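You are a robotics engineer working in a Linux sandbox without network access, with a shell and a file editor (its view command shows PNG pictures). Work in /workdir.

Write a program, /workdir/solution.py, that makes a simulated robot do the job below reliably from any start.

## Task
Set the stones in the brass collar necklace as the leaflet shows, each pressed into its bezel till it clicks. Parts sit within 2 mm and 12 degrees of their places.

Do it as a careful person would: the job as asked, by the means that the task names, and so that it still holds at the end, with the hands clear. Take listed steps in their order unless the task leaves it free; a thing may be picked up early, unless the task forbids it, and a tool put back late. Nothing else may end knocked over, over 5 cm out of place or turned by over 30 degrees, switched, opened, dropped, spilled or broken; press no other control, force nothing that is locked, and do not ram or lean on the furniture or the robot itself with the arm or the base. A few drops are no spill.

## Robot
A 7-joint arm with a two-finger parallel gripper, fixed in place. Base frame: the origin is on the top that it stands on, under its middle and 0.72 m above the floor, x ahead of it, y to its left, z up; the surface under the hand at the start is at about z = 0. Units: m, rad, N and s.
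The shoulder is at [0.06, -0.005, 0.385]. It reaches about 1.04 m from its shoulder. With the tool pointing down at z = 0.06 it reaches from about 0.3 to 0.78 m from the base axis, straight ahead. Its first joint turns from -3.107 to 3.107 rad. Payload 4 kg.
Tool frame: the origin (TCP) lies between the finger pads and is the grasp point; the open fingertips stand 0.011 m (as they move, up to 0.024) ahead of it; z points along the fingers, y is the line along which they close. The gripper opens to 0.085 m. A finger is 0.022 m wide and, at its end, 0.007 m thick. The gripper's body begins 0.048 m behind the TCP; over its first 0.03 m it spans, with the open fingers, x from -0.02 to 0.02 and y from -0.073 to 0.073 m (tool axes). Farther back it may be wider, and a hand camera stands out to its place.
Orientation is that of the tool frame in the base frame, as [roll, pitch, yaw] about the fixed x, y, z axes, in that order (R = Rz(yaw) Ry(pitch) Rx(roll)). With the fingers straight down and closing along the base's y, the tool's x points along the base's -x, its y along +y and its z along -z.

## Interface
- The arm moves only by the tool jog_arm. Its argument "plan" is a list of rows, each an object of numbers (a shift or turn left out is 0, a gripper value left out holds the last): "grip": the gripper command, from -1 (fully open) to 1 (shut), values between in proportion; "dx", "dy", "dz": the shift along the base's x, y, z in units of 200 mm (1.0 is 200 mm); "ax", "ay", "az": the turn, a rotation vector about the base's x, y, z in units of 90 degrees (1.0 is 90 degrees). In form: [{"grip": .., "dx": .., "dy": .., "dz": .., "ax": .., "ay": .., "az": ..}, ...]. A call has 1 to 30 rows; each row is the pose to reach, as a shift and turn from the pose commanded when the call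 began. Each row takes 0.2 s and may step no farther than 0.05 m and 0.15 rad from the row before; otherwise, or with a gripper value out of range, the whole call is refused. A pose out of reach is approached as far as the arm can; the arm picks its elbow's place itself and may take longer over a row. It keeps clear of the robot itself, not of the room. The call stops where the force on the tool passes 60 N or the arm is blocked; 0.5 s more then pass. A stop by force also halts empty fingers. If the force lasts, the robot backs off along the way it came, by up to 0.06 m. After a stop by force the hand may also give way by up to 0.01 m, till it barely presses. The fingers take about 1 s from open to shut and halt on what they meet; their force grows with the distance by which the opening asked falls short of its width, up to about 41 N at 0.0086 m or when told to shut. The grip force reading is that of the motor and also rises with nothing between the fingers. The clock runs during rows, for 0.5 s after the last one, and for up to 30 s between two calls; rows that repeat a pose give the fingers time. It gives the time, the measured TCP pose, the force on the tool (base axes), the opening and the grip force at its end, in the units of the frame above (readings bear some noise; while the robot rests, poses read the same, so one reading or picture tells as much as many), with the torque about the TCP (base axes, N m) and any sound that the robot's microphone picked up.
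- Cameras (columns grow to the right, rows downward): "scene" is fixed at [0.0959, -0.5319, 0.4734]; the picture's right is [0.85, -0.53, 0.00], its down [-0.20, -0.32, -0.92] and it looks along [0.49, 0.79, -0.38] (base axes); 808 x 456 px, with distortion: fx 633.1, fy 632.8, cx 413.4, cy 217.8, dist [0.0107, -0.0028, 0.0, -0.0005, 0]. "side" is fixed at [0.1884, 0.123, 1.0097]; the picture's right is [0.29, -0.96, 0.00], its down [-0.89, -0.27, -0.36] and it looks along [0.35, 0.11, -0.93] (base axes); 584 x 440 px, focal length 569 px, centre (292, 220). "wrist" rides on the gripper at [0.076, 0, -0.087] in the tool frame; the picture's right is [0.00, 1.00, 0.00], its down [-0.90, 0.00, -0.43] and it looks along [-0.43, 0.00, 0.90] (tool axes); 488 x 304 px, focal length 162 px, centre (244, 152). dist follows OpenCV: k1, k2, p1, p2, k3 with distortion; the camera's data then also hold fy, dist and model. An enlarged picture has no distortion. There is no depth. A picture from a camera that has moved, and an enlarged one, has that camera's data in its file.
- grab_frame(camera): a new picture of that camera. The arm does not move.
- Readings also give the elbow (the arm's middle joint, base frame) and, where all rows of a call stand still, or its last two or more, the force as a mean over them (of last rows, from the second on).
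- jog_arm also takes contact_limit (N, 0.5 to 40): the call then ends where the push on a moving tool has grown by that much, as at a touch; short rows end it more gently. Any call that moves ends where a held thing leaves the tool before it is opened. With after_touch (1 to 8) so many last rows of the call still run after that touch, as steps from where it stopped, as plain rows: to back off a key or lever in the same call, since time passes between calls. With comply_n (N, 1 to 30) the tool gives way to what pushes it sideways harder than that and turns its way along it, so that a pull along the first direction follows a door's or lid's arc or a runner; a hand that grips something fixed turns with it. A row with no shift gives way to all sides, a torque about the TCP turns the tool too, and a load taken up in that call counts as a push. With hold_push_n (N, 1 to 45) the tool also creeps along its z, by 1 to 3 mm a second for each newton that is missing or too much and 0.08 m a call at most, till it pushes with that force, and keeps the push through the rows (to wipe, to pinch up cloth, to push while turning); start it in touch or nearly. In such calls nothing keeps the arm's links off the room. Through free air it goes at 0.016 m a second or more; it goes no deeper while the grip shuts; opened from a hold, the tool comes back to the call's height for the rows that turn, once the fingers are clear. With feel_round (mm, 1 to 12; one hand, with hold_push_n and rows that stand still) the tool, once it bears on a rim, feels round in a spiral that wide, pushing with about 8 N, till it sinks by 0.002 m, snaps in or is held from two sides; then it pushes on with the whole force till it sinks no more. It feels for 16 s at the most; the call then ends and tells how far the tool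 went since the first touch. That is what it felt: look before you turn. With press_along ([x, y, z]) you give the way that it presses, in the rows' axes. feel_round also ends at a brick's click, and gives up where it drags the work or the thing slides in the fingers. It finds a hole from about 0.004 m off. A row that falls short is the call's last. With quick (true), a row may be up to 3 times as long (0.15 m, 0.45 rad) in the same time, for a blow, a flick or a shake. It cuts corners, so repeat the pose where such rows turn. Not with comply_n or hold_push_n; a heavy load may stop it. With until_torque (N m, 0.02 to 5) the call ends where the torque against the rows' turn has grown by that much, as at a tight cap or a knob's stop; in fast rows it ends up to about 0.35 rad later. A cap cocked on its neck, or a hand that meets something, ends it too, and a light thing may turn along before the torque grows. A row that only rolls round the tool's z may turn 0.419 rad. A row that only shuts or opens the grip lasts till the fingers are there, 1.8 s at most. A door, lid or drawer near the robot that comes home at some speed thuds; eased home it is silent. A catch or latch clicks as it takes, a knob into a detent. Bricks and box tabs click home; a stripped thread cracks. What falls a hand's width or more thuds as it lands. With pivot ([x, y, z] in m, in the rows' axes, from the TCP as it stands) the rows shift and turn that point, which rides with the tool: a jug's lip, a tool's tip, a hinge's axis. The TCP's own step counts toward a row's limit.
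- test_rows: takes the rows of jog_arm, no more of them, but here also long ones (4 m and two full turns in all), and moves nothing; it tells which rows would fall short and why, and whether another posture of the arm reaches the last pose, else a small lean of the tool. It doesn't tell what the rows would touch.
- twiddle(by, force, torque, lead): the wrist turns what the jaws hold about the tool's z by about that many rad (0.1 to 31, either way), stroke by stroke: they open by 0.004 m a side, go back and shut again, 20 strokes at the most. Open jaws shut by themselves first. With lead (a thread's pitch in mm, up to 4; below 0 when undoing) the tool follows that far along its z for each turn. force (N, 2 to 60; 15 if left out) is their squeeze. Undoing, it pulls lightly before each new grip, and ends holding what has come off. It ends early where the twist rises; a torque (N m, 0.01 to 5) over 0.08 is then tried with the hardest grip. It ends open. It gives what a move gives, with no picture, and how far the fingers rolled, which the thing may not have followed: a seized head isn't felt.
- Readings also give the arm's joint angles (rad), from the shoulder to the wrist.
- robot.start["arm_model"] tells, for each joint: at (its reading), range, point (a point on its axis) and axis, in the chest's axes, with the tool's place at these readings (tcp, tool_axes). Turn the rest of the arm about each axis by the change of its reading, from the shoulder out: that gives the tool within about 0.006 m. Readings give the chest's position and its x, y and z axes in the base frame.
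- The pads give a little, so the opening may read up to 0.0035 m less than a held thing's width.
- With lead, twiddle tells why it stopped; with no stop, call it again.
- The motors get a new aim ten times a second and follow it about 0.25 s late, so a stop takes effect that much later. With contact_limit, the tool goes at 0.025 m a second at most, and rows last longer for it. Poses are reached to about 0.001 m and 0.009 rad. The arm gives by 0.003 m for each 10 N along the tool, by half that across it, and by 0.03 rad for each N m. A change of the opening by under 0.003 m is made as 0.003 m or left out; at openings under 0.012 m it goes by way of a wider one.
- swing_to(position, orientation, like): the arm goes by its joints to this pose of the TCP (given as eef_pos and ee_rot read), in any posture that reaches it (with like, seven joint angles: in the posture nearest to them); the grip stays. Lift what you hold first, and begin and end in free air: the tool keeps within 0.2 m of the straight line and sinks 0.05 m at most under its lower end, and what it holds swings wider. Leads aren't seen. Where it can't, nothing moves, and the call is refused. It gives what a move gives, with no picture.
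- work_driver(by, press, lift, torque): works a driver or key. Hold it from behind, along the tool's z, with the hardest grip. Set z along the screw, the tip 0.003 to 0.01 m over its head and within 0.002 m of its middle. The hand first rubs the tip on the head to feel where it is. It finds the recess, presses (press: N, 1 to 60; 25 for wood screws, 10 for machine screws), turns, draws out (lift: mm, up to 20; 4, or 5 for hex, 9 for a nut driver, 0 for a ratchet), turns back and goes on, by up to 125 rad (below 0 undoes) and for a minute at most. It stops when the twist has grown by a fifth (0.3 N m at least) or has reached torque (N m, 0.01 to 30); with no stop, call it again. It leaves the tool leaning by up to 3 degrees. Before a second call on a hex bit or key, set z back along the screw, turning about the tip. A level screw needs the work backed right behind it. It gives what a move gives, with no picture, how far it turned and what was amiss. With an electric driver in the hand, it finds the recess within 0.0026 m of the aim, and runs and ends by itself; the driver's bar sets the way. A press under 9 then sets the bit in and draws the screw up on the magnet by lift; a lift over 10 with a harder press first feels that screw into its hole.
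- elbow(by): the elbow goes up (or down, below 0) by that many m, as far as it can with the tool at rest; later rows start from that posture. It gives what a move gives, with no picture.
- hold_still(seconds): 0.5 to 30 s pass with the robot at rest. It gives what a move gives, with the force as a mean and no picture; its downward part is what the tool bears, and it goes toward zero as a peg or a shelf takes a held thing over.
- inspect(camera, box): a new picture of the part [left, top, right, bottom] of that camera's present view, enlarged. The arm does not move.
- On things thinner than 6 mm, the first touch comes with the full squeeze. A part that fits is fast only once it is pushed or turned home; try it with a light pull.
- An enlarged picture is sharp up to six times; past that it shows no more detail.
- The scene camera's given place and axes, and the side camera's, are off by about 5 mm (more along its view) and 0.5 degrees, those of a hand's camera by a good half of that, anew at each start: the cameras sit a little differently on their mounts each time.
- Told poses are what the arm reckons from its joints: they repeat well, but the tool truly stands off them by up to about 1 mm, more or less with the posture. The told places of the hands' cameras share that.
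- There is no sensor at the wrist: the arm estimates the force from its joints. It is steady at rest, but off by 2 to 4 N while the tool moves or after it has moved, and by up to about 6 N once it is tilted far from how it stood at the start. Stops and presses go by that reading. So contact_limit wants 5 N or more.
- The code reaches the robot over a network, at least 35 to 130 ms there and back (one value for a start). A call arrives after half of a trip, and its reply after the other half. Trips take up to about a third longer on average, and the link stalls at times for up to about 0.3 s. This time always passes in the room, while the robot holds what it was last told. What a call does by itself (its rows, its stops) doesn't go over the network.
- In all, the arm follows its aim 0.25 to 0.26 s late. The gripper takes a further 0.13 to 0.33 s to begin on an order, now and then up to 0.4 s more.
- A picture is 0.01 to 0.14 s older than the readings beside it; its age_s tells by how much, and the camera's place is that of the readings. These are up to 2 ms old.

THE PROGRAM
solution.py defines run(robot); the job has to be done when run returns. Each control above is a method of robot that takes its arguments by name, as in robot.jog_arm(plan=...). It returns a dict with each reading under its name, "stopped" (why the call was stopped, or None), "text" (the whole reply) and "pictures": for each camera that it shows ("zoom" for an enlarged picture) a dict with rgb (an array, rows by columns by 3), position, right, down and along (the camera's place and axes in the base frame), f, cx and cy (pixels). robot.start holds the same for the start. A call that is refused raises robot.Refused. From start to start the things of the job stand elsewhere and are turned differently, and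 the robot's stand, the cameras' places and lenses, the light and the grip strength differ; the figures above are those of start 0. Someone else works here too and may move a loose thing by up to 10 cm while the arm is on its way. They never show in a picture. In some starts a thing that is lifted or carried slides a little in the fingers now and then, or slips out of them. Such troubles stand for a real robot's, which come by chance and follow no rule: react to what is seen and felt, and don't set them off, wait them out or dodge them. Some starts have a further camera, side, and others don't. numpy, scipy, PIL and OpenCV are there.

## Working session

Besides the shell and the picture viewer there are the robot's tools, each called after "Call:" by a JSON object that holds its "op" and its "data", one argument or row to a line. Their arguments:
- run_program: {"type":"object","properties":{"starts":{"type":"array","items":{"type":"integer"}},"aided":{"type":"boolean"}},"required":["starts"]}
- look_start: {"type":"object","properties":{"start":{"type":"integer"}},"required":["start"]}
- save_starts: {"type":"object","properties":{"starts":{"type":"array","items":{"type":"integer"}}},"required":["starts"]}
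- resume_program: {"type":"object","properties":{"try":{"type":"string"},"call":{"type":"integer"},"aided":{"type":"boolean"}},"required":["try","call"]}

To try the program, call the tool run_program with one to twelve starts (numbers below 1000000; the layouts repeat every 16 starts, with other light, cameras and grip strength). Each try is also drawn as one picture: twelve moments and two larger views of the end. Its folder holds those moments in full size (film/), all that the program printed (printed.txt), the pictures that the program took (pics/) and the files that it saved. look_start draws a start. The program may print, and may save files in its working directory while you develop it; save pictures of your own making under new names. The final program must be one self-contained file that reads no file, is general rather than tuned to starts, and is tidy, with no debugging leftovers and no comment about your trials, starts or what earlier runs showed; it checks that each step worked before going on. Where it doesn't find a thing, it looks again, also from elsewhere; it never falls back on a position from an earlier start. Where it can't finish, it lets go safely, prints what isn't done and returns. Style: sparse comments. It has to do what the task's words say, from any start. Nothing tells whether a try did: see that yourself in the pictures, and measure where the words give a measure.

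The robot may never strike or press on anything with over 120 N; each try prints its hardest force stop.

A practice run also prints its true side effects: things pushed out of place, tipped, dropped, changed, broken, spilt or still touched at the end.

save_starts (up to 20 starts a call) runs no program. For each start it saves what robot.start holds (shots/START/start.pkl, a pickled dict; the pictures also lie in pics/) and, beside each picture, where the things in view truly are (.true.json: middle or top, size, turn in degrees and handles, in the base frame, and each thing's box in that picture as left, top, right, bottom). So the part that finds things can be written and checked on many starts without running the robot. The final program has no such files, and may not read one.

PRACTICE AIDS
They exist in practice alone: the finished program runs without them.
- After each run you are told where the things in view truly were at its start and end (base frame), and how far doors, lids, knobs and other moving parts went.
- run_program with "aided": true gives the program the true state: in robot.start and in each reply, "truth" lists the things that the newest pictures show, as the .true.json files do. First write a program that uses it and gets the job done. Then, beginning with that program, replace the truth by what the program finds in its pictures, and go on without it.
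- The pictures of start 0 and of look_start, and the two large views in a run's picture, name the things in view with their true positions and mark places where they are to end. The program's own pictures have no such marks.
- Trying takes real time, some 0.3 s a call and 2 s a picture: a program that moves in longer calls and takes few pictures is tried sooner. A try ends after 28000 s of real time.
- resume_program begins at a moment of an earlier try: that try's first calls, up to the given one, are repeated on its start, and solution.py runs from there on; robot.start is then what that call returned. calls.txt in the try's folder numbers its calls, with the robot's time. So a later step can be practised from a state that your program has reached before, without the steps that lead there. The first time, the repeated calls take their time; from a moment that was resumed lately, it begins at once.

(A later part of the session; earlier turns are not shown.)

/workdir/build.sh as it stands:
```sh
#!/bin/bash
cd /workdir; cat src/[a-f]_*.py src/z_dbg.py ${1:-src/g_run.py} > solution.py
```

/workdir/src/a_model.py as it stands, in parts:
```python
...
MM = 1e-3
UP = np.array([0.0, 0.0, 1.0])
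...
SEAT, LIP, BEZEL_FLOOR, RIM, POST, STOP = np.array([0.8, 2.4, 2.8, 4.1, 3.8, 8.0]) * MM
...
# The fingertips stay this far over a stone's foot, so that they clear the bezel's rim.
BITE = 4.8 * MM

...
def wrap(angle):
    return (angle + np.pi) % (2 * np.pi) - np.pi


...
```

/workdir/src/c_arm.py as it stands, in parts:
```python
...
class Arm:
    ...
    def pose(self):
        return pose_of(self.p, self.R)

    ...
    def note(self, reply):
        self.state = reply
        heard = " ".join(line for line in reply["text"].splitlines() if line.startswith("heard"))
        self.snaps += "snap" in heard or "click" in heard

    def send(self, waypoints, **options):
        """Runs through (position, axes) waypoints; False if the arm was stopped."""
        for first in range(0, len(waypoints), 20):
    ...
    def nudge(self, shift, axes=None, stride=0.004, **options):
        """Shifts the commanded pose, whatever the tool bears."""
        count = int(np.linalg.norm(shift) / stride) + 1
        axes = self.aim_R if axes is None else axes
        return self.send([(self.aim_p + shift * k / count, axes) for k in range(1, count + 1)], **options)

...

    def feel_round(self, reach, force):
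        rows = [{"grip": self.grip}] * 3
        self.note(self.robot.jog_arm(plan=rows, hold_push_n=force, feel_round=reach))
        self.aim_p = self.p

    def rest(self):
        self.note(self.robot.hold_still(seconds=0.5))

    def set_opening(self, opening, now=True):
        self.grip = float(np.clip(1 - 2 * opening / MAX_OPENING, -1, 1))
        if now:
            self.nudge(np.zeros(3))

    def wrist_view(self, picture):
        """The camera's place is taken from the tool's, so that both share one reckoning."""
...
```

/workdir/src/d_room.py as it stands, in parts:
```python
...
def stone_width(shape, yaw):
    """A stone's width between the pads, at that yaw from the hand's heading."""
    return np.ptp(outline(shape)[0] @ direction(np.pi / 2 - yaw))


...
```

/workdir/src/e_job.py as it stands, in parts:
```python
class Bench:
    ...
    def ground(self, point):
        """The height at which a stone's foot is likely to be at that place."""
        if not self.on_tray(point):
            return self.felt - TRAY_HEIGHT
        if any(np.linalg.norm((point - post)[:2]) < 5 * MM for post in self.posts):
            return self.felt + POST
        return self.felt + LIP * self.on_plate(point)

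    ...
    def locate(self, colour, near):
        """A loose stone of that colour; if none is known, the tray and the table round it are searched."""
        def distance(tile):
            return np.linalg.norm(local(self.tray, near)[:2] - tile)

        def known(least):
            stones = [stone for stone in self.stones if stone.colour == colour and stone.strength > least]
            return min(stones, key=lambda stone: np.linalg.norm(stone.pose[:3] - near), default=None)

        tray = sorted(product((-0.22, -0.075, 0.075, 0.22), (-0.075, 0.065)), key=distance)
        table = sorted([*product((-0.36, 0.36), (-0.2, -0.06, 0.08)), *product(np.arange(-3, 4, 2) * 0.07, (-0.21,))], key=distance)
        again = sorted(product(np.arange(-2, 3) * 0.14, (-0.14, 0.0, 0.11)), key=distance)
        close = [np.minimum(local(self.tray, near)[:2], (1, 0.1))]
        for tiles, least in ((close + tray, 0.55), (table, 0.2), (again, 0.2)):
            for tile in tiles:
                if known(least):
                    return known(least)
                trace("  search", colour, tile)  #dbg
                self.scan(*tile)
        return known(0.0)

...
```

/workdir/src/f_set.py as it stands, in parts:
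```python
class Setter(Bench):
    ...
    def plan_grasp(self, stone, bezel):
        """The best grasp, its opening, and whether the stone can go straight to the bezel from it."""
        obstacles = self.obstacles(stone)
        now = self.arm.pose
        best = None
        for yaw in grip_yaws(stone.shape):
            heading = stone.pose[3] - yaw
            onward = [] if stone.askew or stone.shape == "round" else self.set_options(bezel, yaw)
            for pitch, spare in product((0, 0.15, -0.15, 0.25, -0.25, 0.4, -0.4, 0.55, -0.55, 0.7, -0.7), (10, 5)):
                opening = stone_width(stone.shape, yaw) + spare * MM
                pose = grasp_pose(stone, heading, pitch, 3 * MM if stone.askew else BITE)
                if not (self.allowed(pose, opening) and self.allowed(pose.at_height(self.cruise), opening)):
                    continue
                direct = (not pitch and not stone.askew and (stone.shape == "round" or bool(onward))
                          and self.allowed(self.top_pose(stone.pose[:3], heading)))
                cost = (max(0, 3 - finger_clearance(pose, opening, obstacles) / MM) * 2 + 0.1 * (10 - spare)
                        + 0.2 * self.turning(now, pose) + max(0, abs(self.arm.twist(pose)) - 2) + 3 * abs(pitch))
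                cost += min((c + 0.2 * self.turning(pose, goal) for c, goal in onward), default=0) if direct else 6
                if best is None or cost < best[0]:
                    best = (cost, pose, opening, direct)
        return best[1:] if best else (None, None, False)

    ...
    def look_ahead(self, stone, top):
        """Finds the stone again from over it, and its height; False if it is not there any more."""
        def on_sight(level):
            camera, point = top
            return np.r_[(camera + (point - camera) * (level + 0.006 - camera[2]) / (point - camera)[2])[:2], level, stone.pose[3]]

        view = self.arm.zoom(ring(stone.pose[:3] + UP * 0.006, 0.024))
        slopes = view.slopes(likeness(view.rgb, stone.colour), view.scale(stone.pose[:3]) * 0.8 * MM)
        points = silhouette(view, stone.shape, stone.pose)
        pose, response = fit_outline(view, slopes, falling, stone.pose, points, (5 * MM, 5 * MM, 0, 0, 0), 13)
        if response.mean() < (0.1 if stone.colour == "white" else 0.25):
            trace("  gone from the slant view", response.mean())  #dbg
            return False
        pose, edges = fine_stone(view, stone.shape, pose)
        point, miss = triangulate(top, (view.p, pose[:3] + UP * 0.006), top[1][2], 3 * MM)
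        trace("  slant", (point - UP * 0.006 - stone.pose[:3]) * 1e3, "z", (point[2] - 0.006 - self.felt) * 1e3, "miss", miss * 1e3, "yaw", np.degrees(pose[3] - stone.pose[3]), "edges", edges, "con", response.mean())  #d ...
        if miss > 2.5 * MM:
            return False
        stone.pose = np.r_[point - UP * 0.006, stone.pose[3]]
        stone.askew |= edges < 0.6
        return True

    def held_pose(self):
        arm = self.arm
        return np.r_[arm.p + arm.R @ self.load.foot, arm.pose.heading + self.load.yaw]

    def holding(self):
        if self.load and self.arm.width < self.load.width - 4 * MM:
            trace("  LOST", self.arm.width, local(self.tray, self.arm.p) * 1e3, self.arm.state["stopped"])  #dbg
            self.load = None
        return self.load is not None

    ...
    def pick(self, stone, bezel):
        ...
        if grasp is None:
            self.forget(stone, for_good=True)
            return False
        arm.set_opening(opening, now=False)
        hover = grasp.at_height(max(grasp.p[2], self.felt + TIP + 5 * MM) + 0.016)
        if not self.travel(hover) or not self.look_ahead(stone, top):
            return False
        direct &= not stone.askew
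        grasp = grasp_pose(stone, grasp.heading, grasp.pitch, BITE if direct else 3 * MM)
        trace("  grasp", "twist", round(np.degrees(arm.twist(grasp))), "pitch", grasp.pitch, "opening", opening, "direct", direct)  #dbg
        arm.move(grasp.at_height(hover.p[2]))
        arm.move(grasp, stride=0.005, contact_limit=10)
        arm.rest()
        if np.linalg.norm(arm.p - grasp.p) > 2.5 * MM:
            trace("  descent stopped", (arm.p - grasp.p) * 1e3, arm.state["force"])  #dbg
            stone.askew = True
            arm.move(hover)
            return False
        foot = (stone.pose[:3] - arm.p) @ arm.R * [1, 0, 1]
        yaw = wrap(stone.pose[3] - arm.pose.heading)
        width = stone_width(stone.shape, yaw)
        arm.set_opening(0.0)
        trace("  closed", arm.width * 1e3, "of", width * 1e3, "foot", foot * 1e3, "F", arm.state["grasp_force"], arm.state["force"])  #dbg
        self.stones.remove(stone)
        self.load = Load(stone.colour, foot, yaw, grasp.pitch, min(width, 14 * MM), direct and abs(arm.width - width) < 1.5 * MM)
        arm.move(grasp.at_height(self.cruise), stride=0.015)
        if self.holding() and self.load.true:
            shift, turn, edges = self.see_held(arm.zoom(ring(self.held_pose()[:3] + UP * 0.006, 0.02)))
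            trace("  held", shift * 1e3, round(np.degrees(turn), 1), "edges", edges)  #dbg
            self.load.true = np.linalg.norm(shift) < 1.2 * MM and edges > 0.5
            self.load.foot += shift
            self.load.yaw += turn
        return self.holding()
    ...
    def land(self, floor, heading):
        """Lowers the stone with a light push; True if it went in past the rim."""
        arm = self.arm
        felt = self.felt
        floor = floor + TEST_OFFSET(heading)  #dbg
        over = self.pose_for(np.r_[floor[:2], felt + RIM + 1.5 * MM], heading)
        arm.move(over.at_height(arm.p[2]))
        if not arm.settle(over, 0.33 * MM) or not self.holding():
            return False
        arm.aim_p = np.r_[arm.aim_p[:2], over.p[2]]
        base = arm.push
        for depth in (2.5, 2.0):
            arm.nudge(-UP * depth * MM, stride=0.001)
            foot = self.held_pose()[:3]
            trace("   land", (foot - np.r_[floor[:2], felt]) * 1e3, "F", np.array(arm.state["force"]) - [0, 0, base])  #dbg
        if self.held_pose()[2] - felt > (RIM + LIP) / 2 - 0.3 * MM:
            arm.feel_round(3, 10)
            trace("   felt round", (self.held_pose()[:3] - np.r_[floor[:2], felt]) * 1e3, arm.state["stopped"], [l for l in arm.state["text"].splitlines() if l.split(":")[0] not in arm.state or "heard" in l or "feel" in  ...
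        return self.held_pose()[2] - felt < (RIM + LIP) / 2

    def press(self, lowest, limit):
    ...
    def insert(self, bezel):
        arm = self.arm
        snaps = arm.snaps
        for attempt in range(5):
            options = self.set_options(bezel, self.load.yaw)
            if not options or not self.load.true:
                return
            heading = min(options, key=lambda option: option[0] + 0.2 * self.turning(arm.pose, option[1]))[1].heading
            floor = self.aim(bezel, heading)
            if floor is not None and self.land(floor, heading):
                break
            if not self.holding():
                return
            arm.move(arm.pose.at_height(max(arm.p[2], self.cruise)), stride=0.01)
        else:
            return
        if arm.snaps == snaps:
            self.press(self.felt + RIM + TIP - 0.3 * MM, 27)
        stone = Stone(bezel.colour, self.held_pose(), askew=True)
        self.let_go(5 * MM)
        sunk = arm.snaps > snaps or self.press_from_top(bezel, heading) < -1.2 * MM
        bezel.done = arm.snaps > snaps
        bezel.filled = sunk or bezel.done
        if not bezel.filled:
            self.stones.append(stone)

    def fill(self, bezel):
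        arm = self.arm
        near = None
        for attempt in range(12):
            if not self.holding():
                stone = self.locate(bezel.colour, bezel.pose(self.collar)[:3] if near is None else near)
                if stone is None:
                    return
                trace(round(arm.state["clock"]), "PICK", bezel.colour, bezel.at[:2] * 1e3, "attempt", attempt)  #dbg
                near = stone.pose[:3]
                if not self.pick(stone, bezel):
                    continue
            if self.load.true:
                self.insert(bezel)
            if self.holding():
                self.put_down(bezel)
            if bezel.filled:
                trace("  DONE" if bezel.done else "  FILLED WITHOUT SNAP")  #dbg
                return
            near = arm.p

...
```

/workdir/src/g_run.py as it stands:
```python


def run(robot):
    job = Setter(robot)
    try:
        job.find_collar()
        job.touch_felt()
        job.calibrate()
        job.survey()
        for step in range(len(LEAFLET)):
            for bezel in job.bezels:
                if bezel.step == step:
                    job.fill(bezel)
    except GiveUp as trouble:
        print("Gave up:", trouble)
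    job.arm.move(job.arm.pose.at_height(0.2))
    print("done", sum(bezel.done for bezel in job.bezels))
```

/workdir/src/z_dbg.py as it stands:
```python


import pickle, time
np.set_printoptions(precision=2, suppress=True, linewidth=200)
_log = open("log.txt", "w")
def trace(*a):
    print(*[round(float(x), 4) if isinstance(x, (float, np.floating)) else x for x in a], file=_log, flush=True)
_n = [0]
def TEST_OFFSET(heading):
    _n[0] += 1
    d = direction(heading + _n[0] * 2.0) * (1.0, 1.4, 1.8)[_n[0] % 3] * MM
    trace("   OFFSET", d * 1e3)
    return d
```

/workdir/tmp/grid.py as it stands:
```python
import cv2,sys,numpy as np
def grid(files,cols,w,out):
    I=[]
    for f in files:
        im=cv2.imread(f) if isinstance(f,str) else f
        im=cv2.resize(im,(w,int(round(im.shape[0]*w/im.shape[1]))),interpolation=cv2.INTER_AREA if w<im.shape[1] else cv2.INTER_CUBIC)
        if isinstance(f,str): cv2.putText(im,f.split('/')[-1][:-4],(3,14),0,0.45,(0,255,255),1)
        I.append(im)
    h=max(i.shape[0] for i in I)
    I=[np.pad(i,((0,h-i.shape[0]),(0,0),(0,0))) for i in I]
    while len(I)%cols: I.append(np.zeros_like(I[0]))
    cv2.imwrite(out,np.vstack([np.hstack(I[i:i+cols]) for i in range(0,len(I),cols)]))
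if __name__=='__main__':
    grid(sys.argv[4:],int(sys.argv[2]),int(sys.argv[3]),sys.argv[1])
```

```bash
cd /workdir; L=runs/014_start4/log.txt; grep -n 'felt round' $L | cut -c1-200; sed -n '/^61 PICK/,/^441 PICK/p' $L | grep 'PICK\|slant\|closed\|held\|LOST\|press' | cut -c1-110 | head -90
```

```text
301:   felt round [ 0.33 -0.29  8.94] stopped in row 3: the force on the tool passed its limit at 60 N (the readings are from after the stop); the commanded pose is now the measured one []
368:   felt round [ 0.06 -0.26  0.92] None []
61 PICK red [-66.2   4.2] attempt 0
  slant [0.12 0.01 0.74] z 4.5448 miss 0.1155 yaw 0.0 edges 1.0 con 0.8425
  closed 14.0 of 13.9718 foot [-0.08 -0.   30.06] F 25.8 [-1.3, 1.2, -0.2]
  held [-0.89  0.05  0.  ] 0.0 edges 0.9643
  aim [ 0.13  0.13 -0.1 ] miss 0.1899 held [-0.44  0.02  0.  ] 0.0 edges 1.0
   press 32.0 [-3.1, -0.1, 6.5] 0
   press 31.9 [-4.8, -0.6, 10.0] 0
   press 31.8 [-6.2, -1.2, 13.7] 0
   press 31.7 [-7.5, -1.7, 17.5] 0
   press 30.9 [-7.9, -1.0, 19.6] 1
104 PICK white [-48.1 -13.9] attempt 0
  slant [-0.01 -0.04  0.62] z 4.4166 miss 0.0402 yaw 0.0 edges 1.0 con 0.6484
  closed 0.0 of 13.9704 foot [ 0.12  0.   28.88] F 21.0 [-1.2, -0.8, 0.2]
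  LOST 0.0 [-199.74   17.37   54.  ] None
117 PICK white [-48.1 -13.9] attempt 1
  slant [0.13 0.19 0.88] z 4.6796 miss 0.2224 yaw 0.0 edges 1.0 con 0.52
  closed 0.0 of 13.9713 foot [-0.02 -0.   30.02] F 15.8 [-1.1, 0.4, -0.6]
  LOST 0.0 [-254.65 -102.88   52.8 ] stopped in row 2: the held thing left the tool; the commanded pose is now
132 PICK white [-48.1 -13.9] attempt 2
  slant [ 0.17  0.05 -0.09] z 3.7073 miss 0.181 yaw 0.0 edges 1.0 con 0.589
  closed 14.0 of 13.9718 foot [-0.07  0.   29.59] F 25.4 [-1.8, 1.4, 2.8]
  held [-0.22 -0.1  -0.  ] 0.0 edges 0.9643
  aim [ 0.01  0.   -0.59] miss 0.029 held [ 0.02  0.22 -0.  ] 0.0 edges 0.9821
   press 32.0 [-1.5, -1.2, 5.9] 1
   press 32.0 [-2.0, -1.7, 9.2] 1
   press 31.9 [-3.3, -2.1, 13.2] 1
   press 31.5 [-4.3, -2.4, 16.0] 1
   press 29.5 [-6.5, -2.0, 17.8] 2
170 PICK red [-25.3 -25.5] attempt 0
  slant [-0.02 -0.1   0.12] z 3.9201 miss 0.1025 yaw 0.0 edges 1.0 con 0.9366
  closed 11.7 of 13.9702 foot [-0.11 -0.   29.78] F 25.5 [-1.5, -0.4, 1.9]
  LOST 0.0 [-199.41  -43.44   50.8 ] stopped in row 2: the held thing left the tool; the commanded pose is now
183 PICK red [-25.3 -25.5] attempt 1
  slant [ 0.15  0.04 -0.08] z 3.7228 miss 0.1514 yaw 0.0 edges 1.0 con 0.8334
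  closed 14.0 of 13.97 foot [-0.1  -0.   29.58] F 25.3 [-1.6, 0.6, 1.9]
  held [-0.05  0.05 -0.  ] 0.0 edges 0.9821
  aim [ 0.04  0.12 -0.29] miss 0.1342 held [-0.3   0.06 -0.  ] 0.0 edges 0.9286
   press 32.5 [-2.5, -1.7, 9.5] 2
   press 32.4 [-3.0, -2.0, 11.7] 2
   press 32.3 [-4.5, -2.4, 15.3] 2
   press 31.2 [-5.2, -3.1, 18.2] 3
251 PICK white [  0.  -29.5] attempt 0
  slant [0.1  0.1  0.16] z 3.9566 miss 0.137 yaw 0.0 edges 1.0 con 0.5015
  closed 14.0 of 13.9715 foot [-0.19 -0.   29.54] F 26.1 [-0.6, 1.4, -0.1]
  held [-0.25 -0.11  0.  ] 0.0 edges 0.9464
  aim [-0.01  0.1  -0.53] miss 0.113 held [ 0.02 -0.01  0.  ] 0.0 edges 1.0
   press 32.0 [-2.1, -1.2, 8.3] 3
   press 31.8 [-3.0, -1.7, 12.0] 3
   press 31.8 [-3.9, -1.7, 14.3] 3
   press 30.8 [-4.3, -2.7, 16.6] 4
295 PICK red [ 25.3 -25.5] attempt 0
  slant [0.01 0.1  0.37] z 4.1711 miss 0.1013 yaw 0.0 edges 1.0 con 0.9481
  closed 14.0 of 13.9718 foot [ 0.08 -0.   29.33] F 25.9 [-0.2, 0.0, 0.8]
  held [-0.24  0.1  -0.  ] 0.0 edges 0.9821
  aim [-0.04  0.08 -0.31] miss 0.0874 held [-0.16 -0.22 -0.  ] 0.0 edges 0.9821
  LOST 0.0 [ 25.3 -25.   36. ] None
340 PICK red [ 25.3 -25.5] attempt 1
345 PICK red [ 25.3 -25.5] attempt 2
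  slant [-0.12  0.24  2.97] z 2.9742 miss 0.2229 yaw 0.0 edges 1.0 con 0.9551
  closed 0.0 of 13.9713 foot [-0.31 -0.   29.33] F 15.7 [-0.7, -1.2, 2.3]
  LOST 0.0 [-222.31  -53.92   53.6 ] stopped in row 2: the held thing left the tool; the commanded pose is now
361 PICK red [ 25.3 -25.5] attempt 3
  slant [-0.04  0.15  2.87] z 2.8657 miss 0.0864 yaw 0.0 edges 1.0 con 0.9541
  closed 0.0 of 13.9713 foot [-0.15 -0.   30.03] F 15.8 [-1.5, -0.2, 3.3]
  LOST 0.0 [-223.23  -52.72   53.5 ] stopped in row 2: the held thing left the tool; the commanded pose is now
377 PICK red [ 25.3 -25.5] attempt 4
  slant [-0.    0.04  2.93] z 2.9251 miss 0.0149 yaw 0.0 edges 1.0 con 0.928
  closed 13.7 of 13.9713 foot [ 0.08  0.   29.67] F 26.0 [-0.1, 0.6, 0.6]
  held [ 0.28 -0.   -0.  ] 0.0 edges 0.9821
441 PICK red [ 25.3 -25.5] attempt 5
```

```bash
cd /workdir; R=runs/014_start4; grep -n 'inspect' $R/calls.txt | sed -n '12,40p' | cut -c1-30 | tr '\n' ';'; sed -n '85,100p' $R/calls.txt | cut -c1-220; ls $R/pics/*zoom.png | sed -n '17,34p' > tmp/l.txt; python3 tmp/grid.py tmp/a.png 6 300 $(cat tmp/l.txt)
```

```text
48:48 66.6 s inspect;51:51 71.1 s inspect;58:58 78.3 s inspect;61:61 81.6 s inspect;64:64 84.1 s inspect;84:84 107.3 s inspect;87:87 111.1 s inspect;95:95 121.3 s inspect;98:98 125.4 s inspect;106:106 136.5 s inspect;109:109 141.1 s inspect;116:116 148.1 s inspect;119:119 151.8 s inspect;122:122 154.3 s inspect;138:138 173.4 s inspect;141:141 177.1 s inspect;149:149 187.9 s inspect;152:152 192.2 s inspect;159:159 199.1 s inspect;162:162 203.2 s inspect;165:165 205.7 s inspect;184:184 227.2 s inspect;187:187 230.2 s inspect;190:190 233.7 s inspect;193:193 237.5 s inspect;196:196 240.8 s inspect;199:199 245.0 s inspect;202:202 250.8 s inspect;205:205 255.0 s inspect;85 109.9 s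 jog_arm
86 111.0 s hold_still
87 111.1 s inspect
88 112.0 s jog_arm
89 113.4 s jog_arm
90 114.5 s hold_still
91 116.3 s jog_arm
92 117.3 s jog_arm
93 120.1 s jog_arm
94 121.2 s hold_still
95 121.3 s inspect
96 124.1 s jog_arm
97 125.3 s hold_still
98 125.4 s inspect
99 126.2 s jog_arm
100 127.7 s jog_arm
```

View /workdir/tmp/a.png

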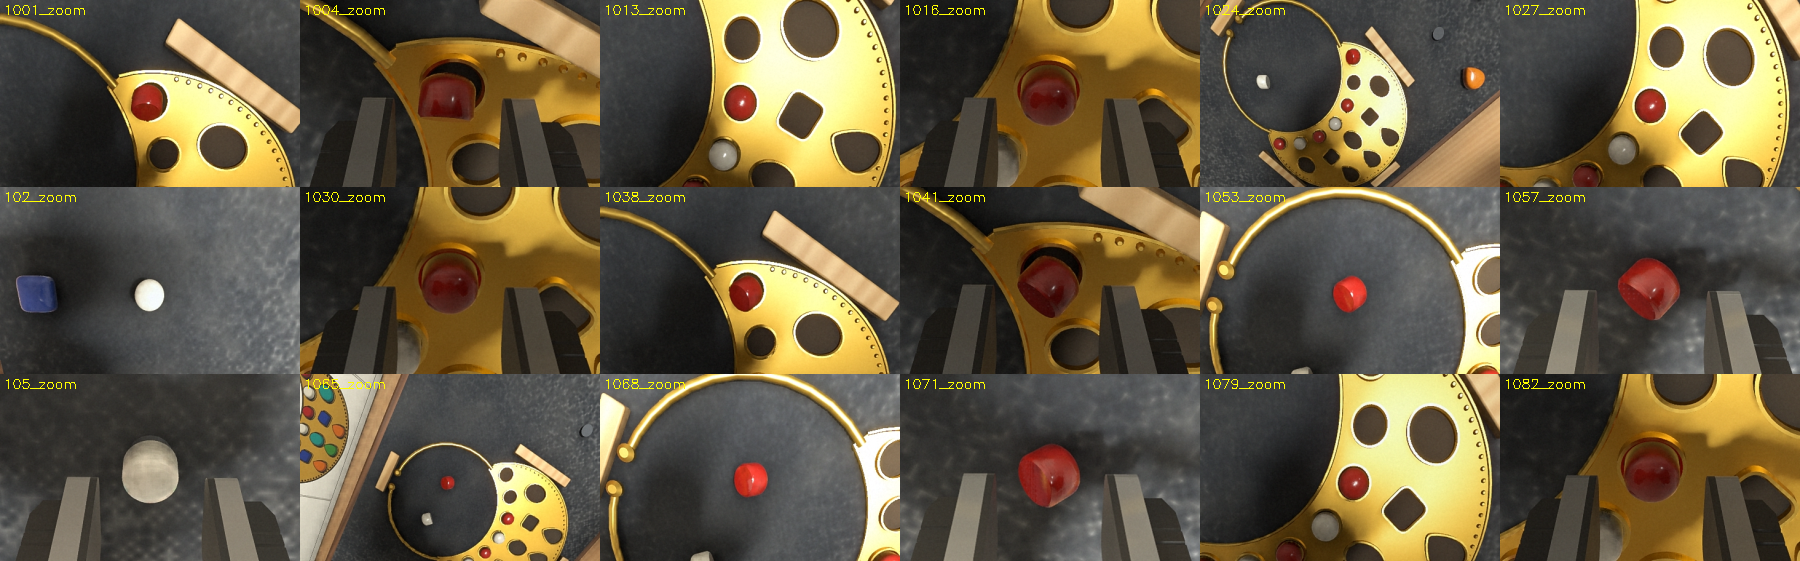

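```bash
cd /workdir; R=runs/014_start4; grep -A3 'PICK' $R/log.txt | grep 'PICK\|top \|grasp\|gone' | head -36 | cut -c1-90; ls $R/pics/*zoom.png | sed 's/.*\///' | sort -n | sed -n '17,34p' | sed "s#^#$R/pics/#" > tmp/l.txt; python3 tmp/grid.py tmp/a.png 6 300 $(cat tmp/l.txt)
```

```text
61 PICK red [-66.2   4.2] attempt 0
  top [-144.74 -102.73    3.8 ] 135.0 edges 1.0
  grasp twist -106 pitch 0.0 opening 0.024 direct True
104 PICK white [-48.1 -13.9] attempt 0
  top [-200.11   17.17    3.8 ] 135.0 edges 1.0
  grasp twist -67 pitch 0.0 opening 0.024 direct True
117 PICK white [-48.1 -13.9] attempt 1
  top [-254.92 -102.72    3.8 ] 135.0 edges 1.0
  grasp twist -63 pitch 0.0 opening 0.024 direct True
132 PICK white [-48.1 -13.9] attempt 2
  top [144.97 -42.76   3.8 ] 135.0 edges 1.0
  grasp twist -85 pitch 0.0 opening 0.024 direct True
170 PICK red [-25.3 -25.5] attempt 0
  top [-200.03  -42.99    3.8 ] 135.0 edges 1.0
  grasp twist -42 pitch 0.0 opening 0.024 direct True
183 PICK red [-25.3 -25.5] attempt 1
  top [ 200.12 -102.61    3.8 ] 135.0 edges 1.0
  grasp twist -88 pitch 0.0 opening 0.024 direct True
251 PICK white [  0.  -29.5] attempt 0
  top [-256.59 -103.42    3.8 ] 135.0 edges 1.0
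  grasp twist -78 pitch 0.0 opening 0.024 direct True
295 PICK red [ 25.3 -25.5] attempt 0
  top [199.88  17.63   3.8 ] 135.0 edges 1.0
  grasp twist 3 pitch 0.0 opening 0.024 direct True
340 PICK red [ 25.3 -25.5] attempt 1
345 PICK red [ 25.3 -25.5] attempt 2
  top [-222.47  -53.84    0.  ] 135.0 edges 1.0
  grasp twist 17 pitch 0.0 opening 0.024 direct True
361 PICK red [ 25.3 -25.5] attempt 3
  top [-223.15  -52.17    0.  ] 135.0 edges 1.0
  grasp twist 17 pitch 0.0 opening 0.024 direct True
377 PICK red [ 25.3 -25.5] attempt 4
  top [-221.93  -51.82    0.  ] 135.0 edges 1.0
  grasp twist 17 pitch 0.0 opening 0.024 direct True
441 PICK red [ 25.3 -25.5] attempt 5
  top [ 0.1  35.88  0.  ] 119.9 edges 1.0
```

View /workdir/tmp/a.png

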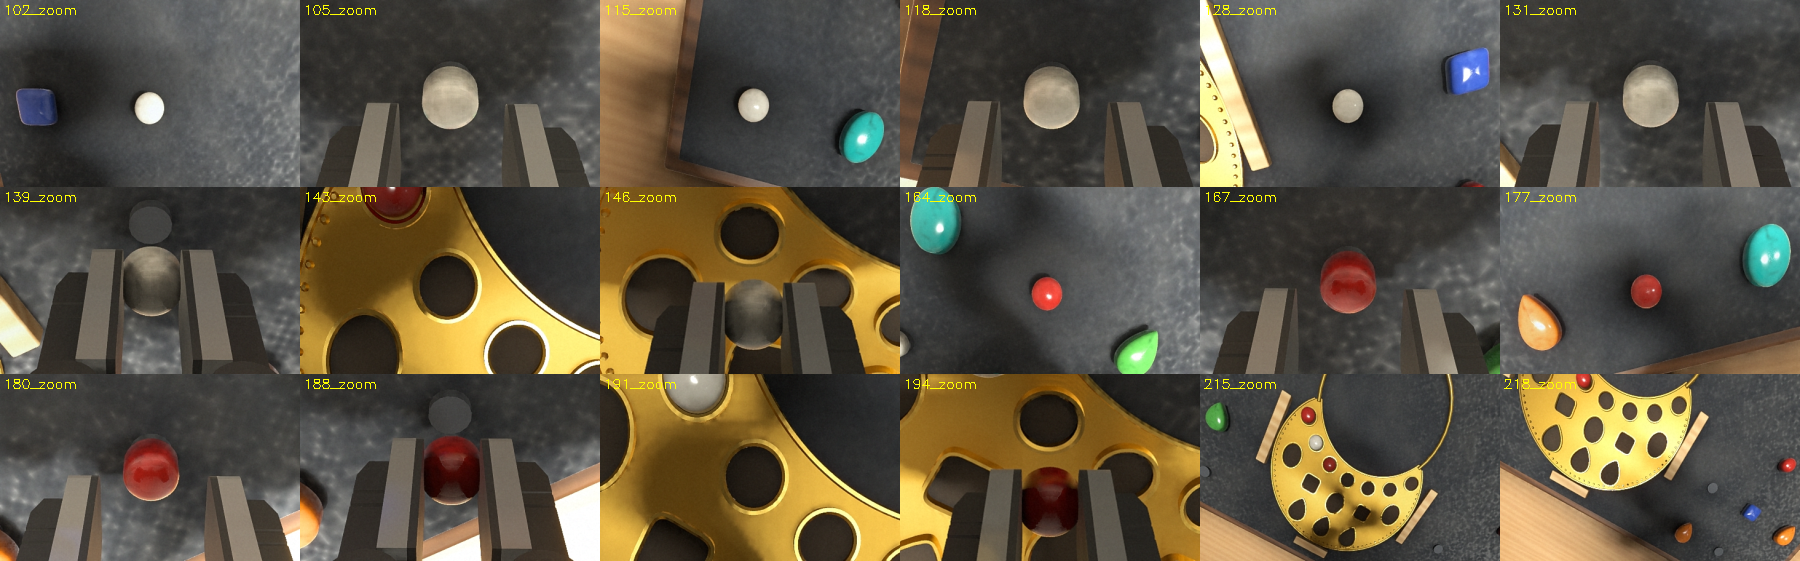

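```bash
cd /workdir; sed -n '98,104p' runs/014_start4/calls.txt; cat > src/x3.py <<'E'


def run(robot):
    def pic(tag):
        r = robot.hold_still(seconds=0.5)
        trace(tag, r["eef_pos"], r["gripper_width"], r["grasp_force"], r["force"])
        robot.inspect(camera="wrist", box=[203, 150, 285, 201])
    pic("start")
    for w in (0.016, 0.013, 0.010, 0.005, 0.0):
        robot.jog_arm(plan=[{"grip": 1 - 2 * w / 0.085}])
        pic(w)
    robot.jog_arm(plan=[{"dz": 0.05}]); pic("up")
E
./build.sh src/x3.py
```

```text
98 125.4 s inspect
99 126.2 s jog_arm
100 127.7 s jog_arm
101 128.8 s hold_still
102 130.6 s jog_arm
103 131.5 s jog_arm
104 135.3 s jog_arm
```

Call:
{"op": "resume_program", "data": {
  "try": "014_start4",
  "call": 101
}}

```text
start 4: the program ran to its end; ended at 145 s after 20 calls; force stops 0; side effects: none; picture: runs/015_start4/film.png
truly, at the start (base frame, m): red round stone middle [0.581, 0.309, 0.034], turned -135.0 degrees; white round stone middle [0.418, 0.061, 0.034], turned -135.0 degrees; red round stone middle [0.337, 0.065, 0.034], turned -135.0 degrees; white round stone middle [0.704, 0.263, 0.034], turned -135.0 degrees; red round stone middle [0.662, 0.305, 0.034], turned -135.0 degrees; white round stone middle [0.658, 0.387, 0.034], turned -135.0 degrees; red round stone middle [0.421, -0.02, 0.034], turned -135.0 degrees; teal oval stone middle [0.298, 0.026, 0.034], turned -135.0 degrees; blue square stone middle [0.379, 0.023, 0.034], turned -135.0 degrees; teal oval stone middle [0.619, 0.348, 0.034], turned -135.0 degrees; blue square stone middle [0.743, 0.302, 0.034], turned -135.0 degrees; teal oval stone middle [0.701, 0.344, 0.034], turned -135.0 degrees; orange drop stone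 middle [0.375, 0.104, 0.034], turned -135.0 degrees; green drop stone middle [0.623, 0.266, 0.034], turned -135.0 degrees; orange drop stone middle [0.34, -0.016, 0.034], turned -135.0 degrees; brass collar middle [0.551, 0.133, 0.027], turned -135.0 degrees
truly, at the end (base frame, m): red round stone middle [0.601, 0.179, 0.031], turned -105.0 degrees; white round stone middle [0.418, 0.061, 0.034], turned -135.0 degrees; red round stone middle [0.337, 0.065, 0.034], turned -135.0 degrees; white round stone middle [0.729, 0.284, 0.03], turned 19.0 degrees; red round stone middle [0.662, 0.305, 0.034], turned -135.0 degrees; white round stone middle [0.659, 0.388, 0.034], turned -138.0 degrees; red round stone middle [0.421, -0.02, 0.034], turned -135.0 degrees; teal oval stone middle [0.298, 0.026, 0.034], turned -135.0 degrees; blue square stone middle [0.379, 0.023, 0.034], turned -135.0 degrees; teal oval stone middle [0.62, 0.348, 0.034], turned -135.0 degrees; blue square stone middle [0.743, 0.302, 0.034], turned -135.0 degrees; teal oval stone middle [0.701, 0.344, 0.034], turned -135.0 degrees; orange drop stone middle [0.376, 0.104, 0.034], turned -135.0 degrees; green drop stone middle [0.623, 0.266, 0.034], turned -135.0 degrees; orange drop stone middle [0.34, -0.016, 0.034], turned -135.0 degrees; brass collar middle [0.552, 0.134, 0.027], turned -135.0 degrees
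```

```bash
cd /workdir; R=$(ls -d runs/* | tail -1); cat $R/log.txt; python3 tmp/grid.py tmp/a.png 4 450 $(ls $R/pics/*zoom.png | sort -V | tail -7)
```

```text
start [0.6585, 0.3866, 0.0592] 0.0242 0.1 [-0.7, 0.6, 1.0]
0.016 [0.6585, 0.3866, 0.0592] 0.016 0.1 [-0.9, 0.8, 1.0]
0.013 [0.6585, 0.3866, 0.0593] 0.0129 0.1 [-0.9, 0.8, 1.3]
0.01 [0.6591, 0.3871, 0.0619] 0.009 5.3 [-0.4, -0.4, 2.5]
0.005 [0.6601, 0.3875, 0.0644] 0.0059 0.1 [-0.9, -0.3, 0.4]
0.0 [0.6601, 0.3875, 0.0644] 0.0 20.7 [-0.8, -0.2, -0.3]
up [0.6598, 0.3875, 0.0738] 0.0 20.6 [0.7, 0.0, 0.2]
```

View /workdir/tmp/a.png

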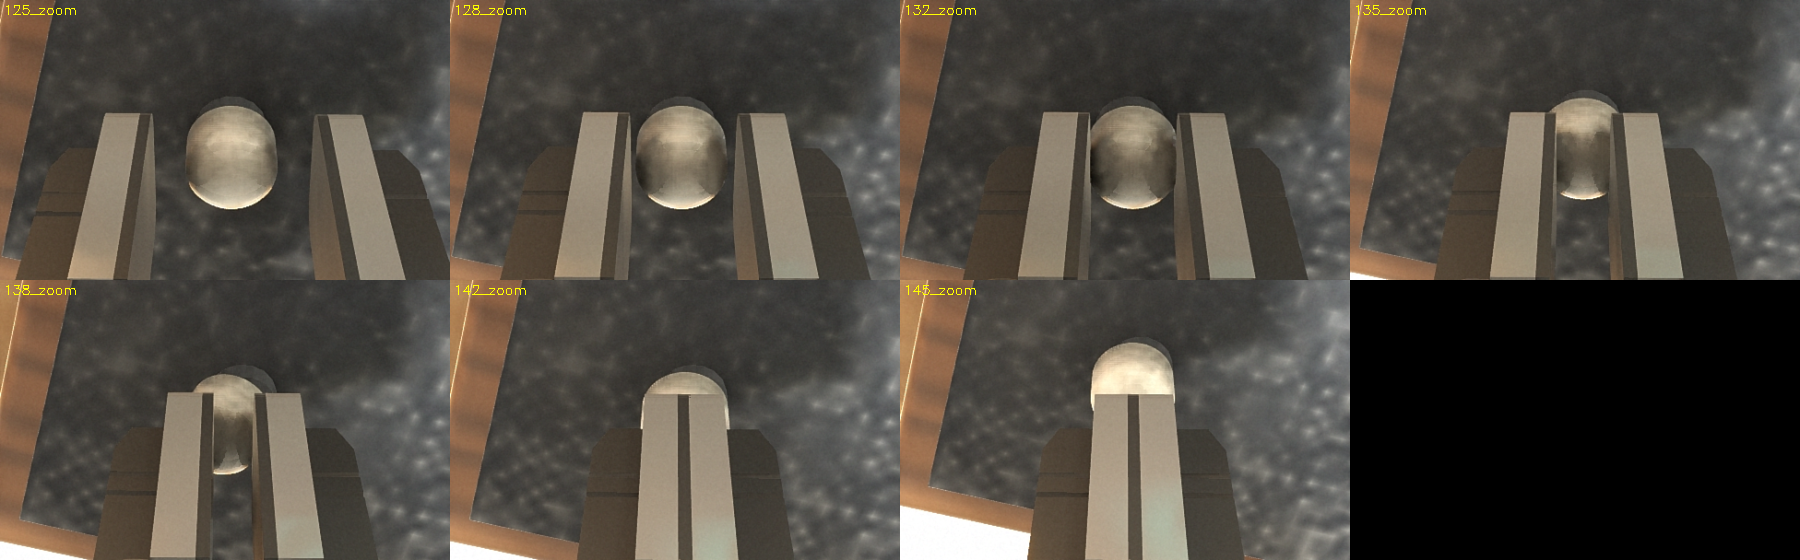

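```bash
cd /workdir; cat > tmp/ed.py <<'E'
def sub(f,a,b):
    s=open(f).read(); assert a in s,(f,a); open(f,'w').write(s.replace(a,b,1))
def cut(f,a,b,new=''):
    s=open(f).read(); i=s.index(a); j=s.index(b,i) if b else len(s); open(f,'w').write(s[:i]+new+s[j:])
M='/workdir/src/a_model.py'; V='/workdir/src/b_vision.py'; A='/workdir/src/c_arm.py'; D='/workdir/src/d_room.py'; J='/workdir/src/e_job.py'; F='/workdir/src/f_set.py'; G='/workdir/src/g_run.py'; Z='/workdir/src/z_dbg.py'
E
cat > tmp/e1.py <<'E'
from ed import *
cut(Z,'_n = [0]',None)
sub(M,'BITE = 4.8 * MM','BITE = 3.5 * MM')
cut(A,'    def feel_round','    def rest(')
sub(A,'''        if now:
            self.nudge(np.zeros(3))
''','''        if now:
            before = self.p
            self.nudge(np.zeros(3))
            if np.linalg.norm(self.p - before) > 1.5 * MM:
                self.aim_p = self.p
''')
sub(A,'''        self.snaps += "snap" in heard or "click" in heard
''','''        self.snaps += "snap" in heard or "click" in heard
        for line in reply["text"].splitlines():  #dbg
            if ("heard" in line and "snap" not in line) or (line.split(":")[0] not in self.robot.start and not line.startswith(("joints allow", "heard", "stopped in row"))): trace("      >", line[:150])  #dbg
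''')
sub(F,"        floor = floor + TEST_OFFSET(heading)  #dbg\n","")
cut(F,"        if self.held_pose()[2] - felt > (RIM + LIP)","        return self.held_pose()[2] - felt <")
sub(F,"< (RIM + LIP) / 2\n","< RIM - 0.7 * MM\n")
sub(F,"0.33 * MM","0.45 * MM")
sub(F,'''        stone.pose = np.r_[point - UP * 0.006, stone.pose[3]]
        stone.askew |= edges < 0.6
''','''        level = self.ground(point)
        stone.pose = np.r_[point - UP * 0.006, stone.pose[3]]
        if abs(stone.pose[2] - level) < 1.5 * MM:
            stone.pose[2] = (stone.pose[2] + level) / 2
        stone.askew |= edges < 0.6
''')
sub(F,"3 * MM if stone.askew else BITE","2 * MM if stone.askew else BITE")
sub(F,"BITE if direct else 3 * MM","BITE if direct else 2 * MM")
cut(F,"        foot = (stone.pose[:3] - arm.p) @ arm.R","        trace(\"  closed\"",'''        yaw = wrap(stone.pose[3] - arm.pose.heading)
        width = stone_width(stone.shape, yaw)
        before = arm.p  #dbg
        arm.set_opening(0.0)
        foot = (stone.pose[:3] - arm.p) @ arm.R * [1, 0, 1]
''')
sub(F,'''"F", arm.state["grasp_force"], arm.state["force"])''','''"F", arm.state["grasp_force"], "moved", (arm.p - before) * 1e3)''')
sub(F,"if not self.holding():\n                stone = self.locate","if not self.holding():\n                stone = self.locate")
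cut(J,"        def known(least):","        tray = sorted",'''        def known(least):
            return [stone for stone in self.stones if stone.colour == colour and stone.strength > least]

        def nearest(stones):
            return min(stones, key=lambda stone: np.linalg.norm(stone.pose[:3] - near), default=None)

        wanted = sum(bezel.colour == colour and not bezel.filled for bezel in self.bezels)
''')
sub(J,'''                if known(least):
                    return known(least)
''','''                if len(known(least)) >= wanted:
                    return nearest(known(least))
''')
sub(J,"return known(0.0)","return nearest(known(0.0))")
sub(F,"for attempt in range(12):","for attempt in range(4):")
E
cd tmp; python3 e1.py; cd ..; ./build.sh
```

```text
(no output)
```

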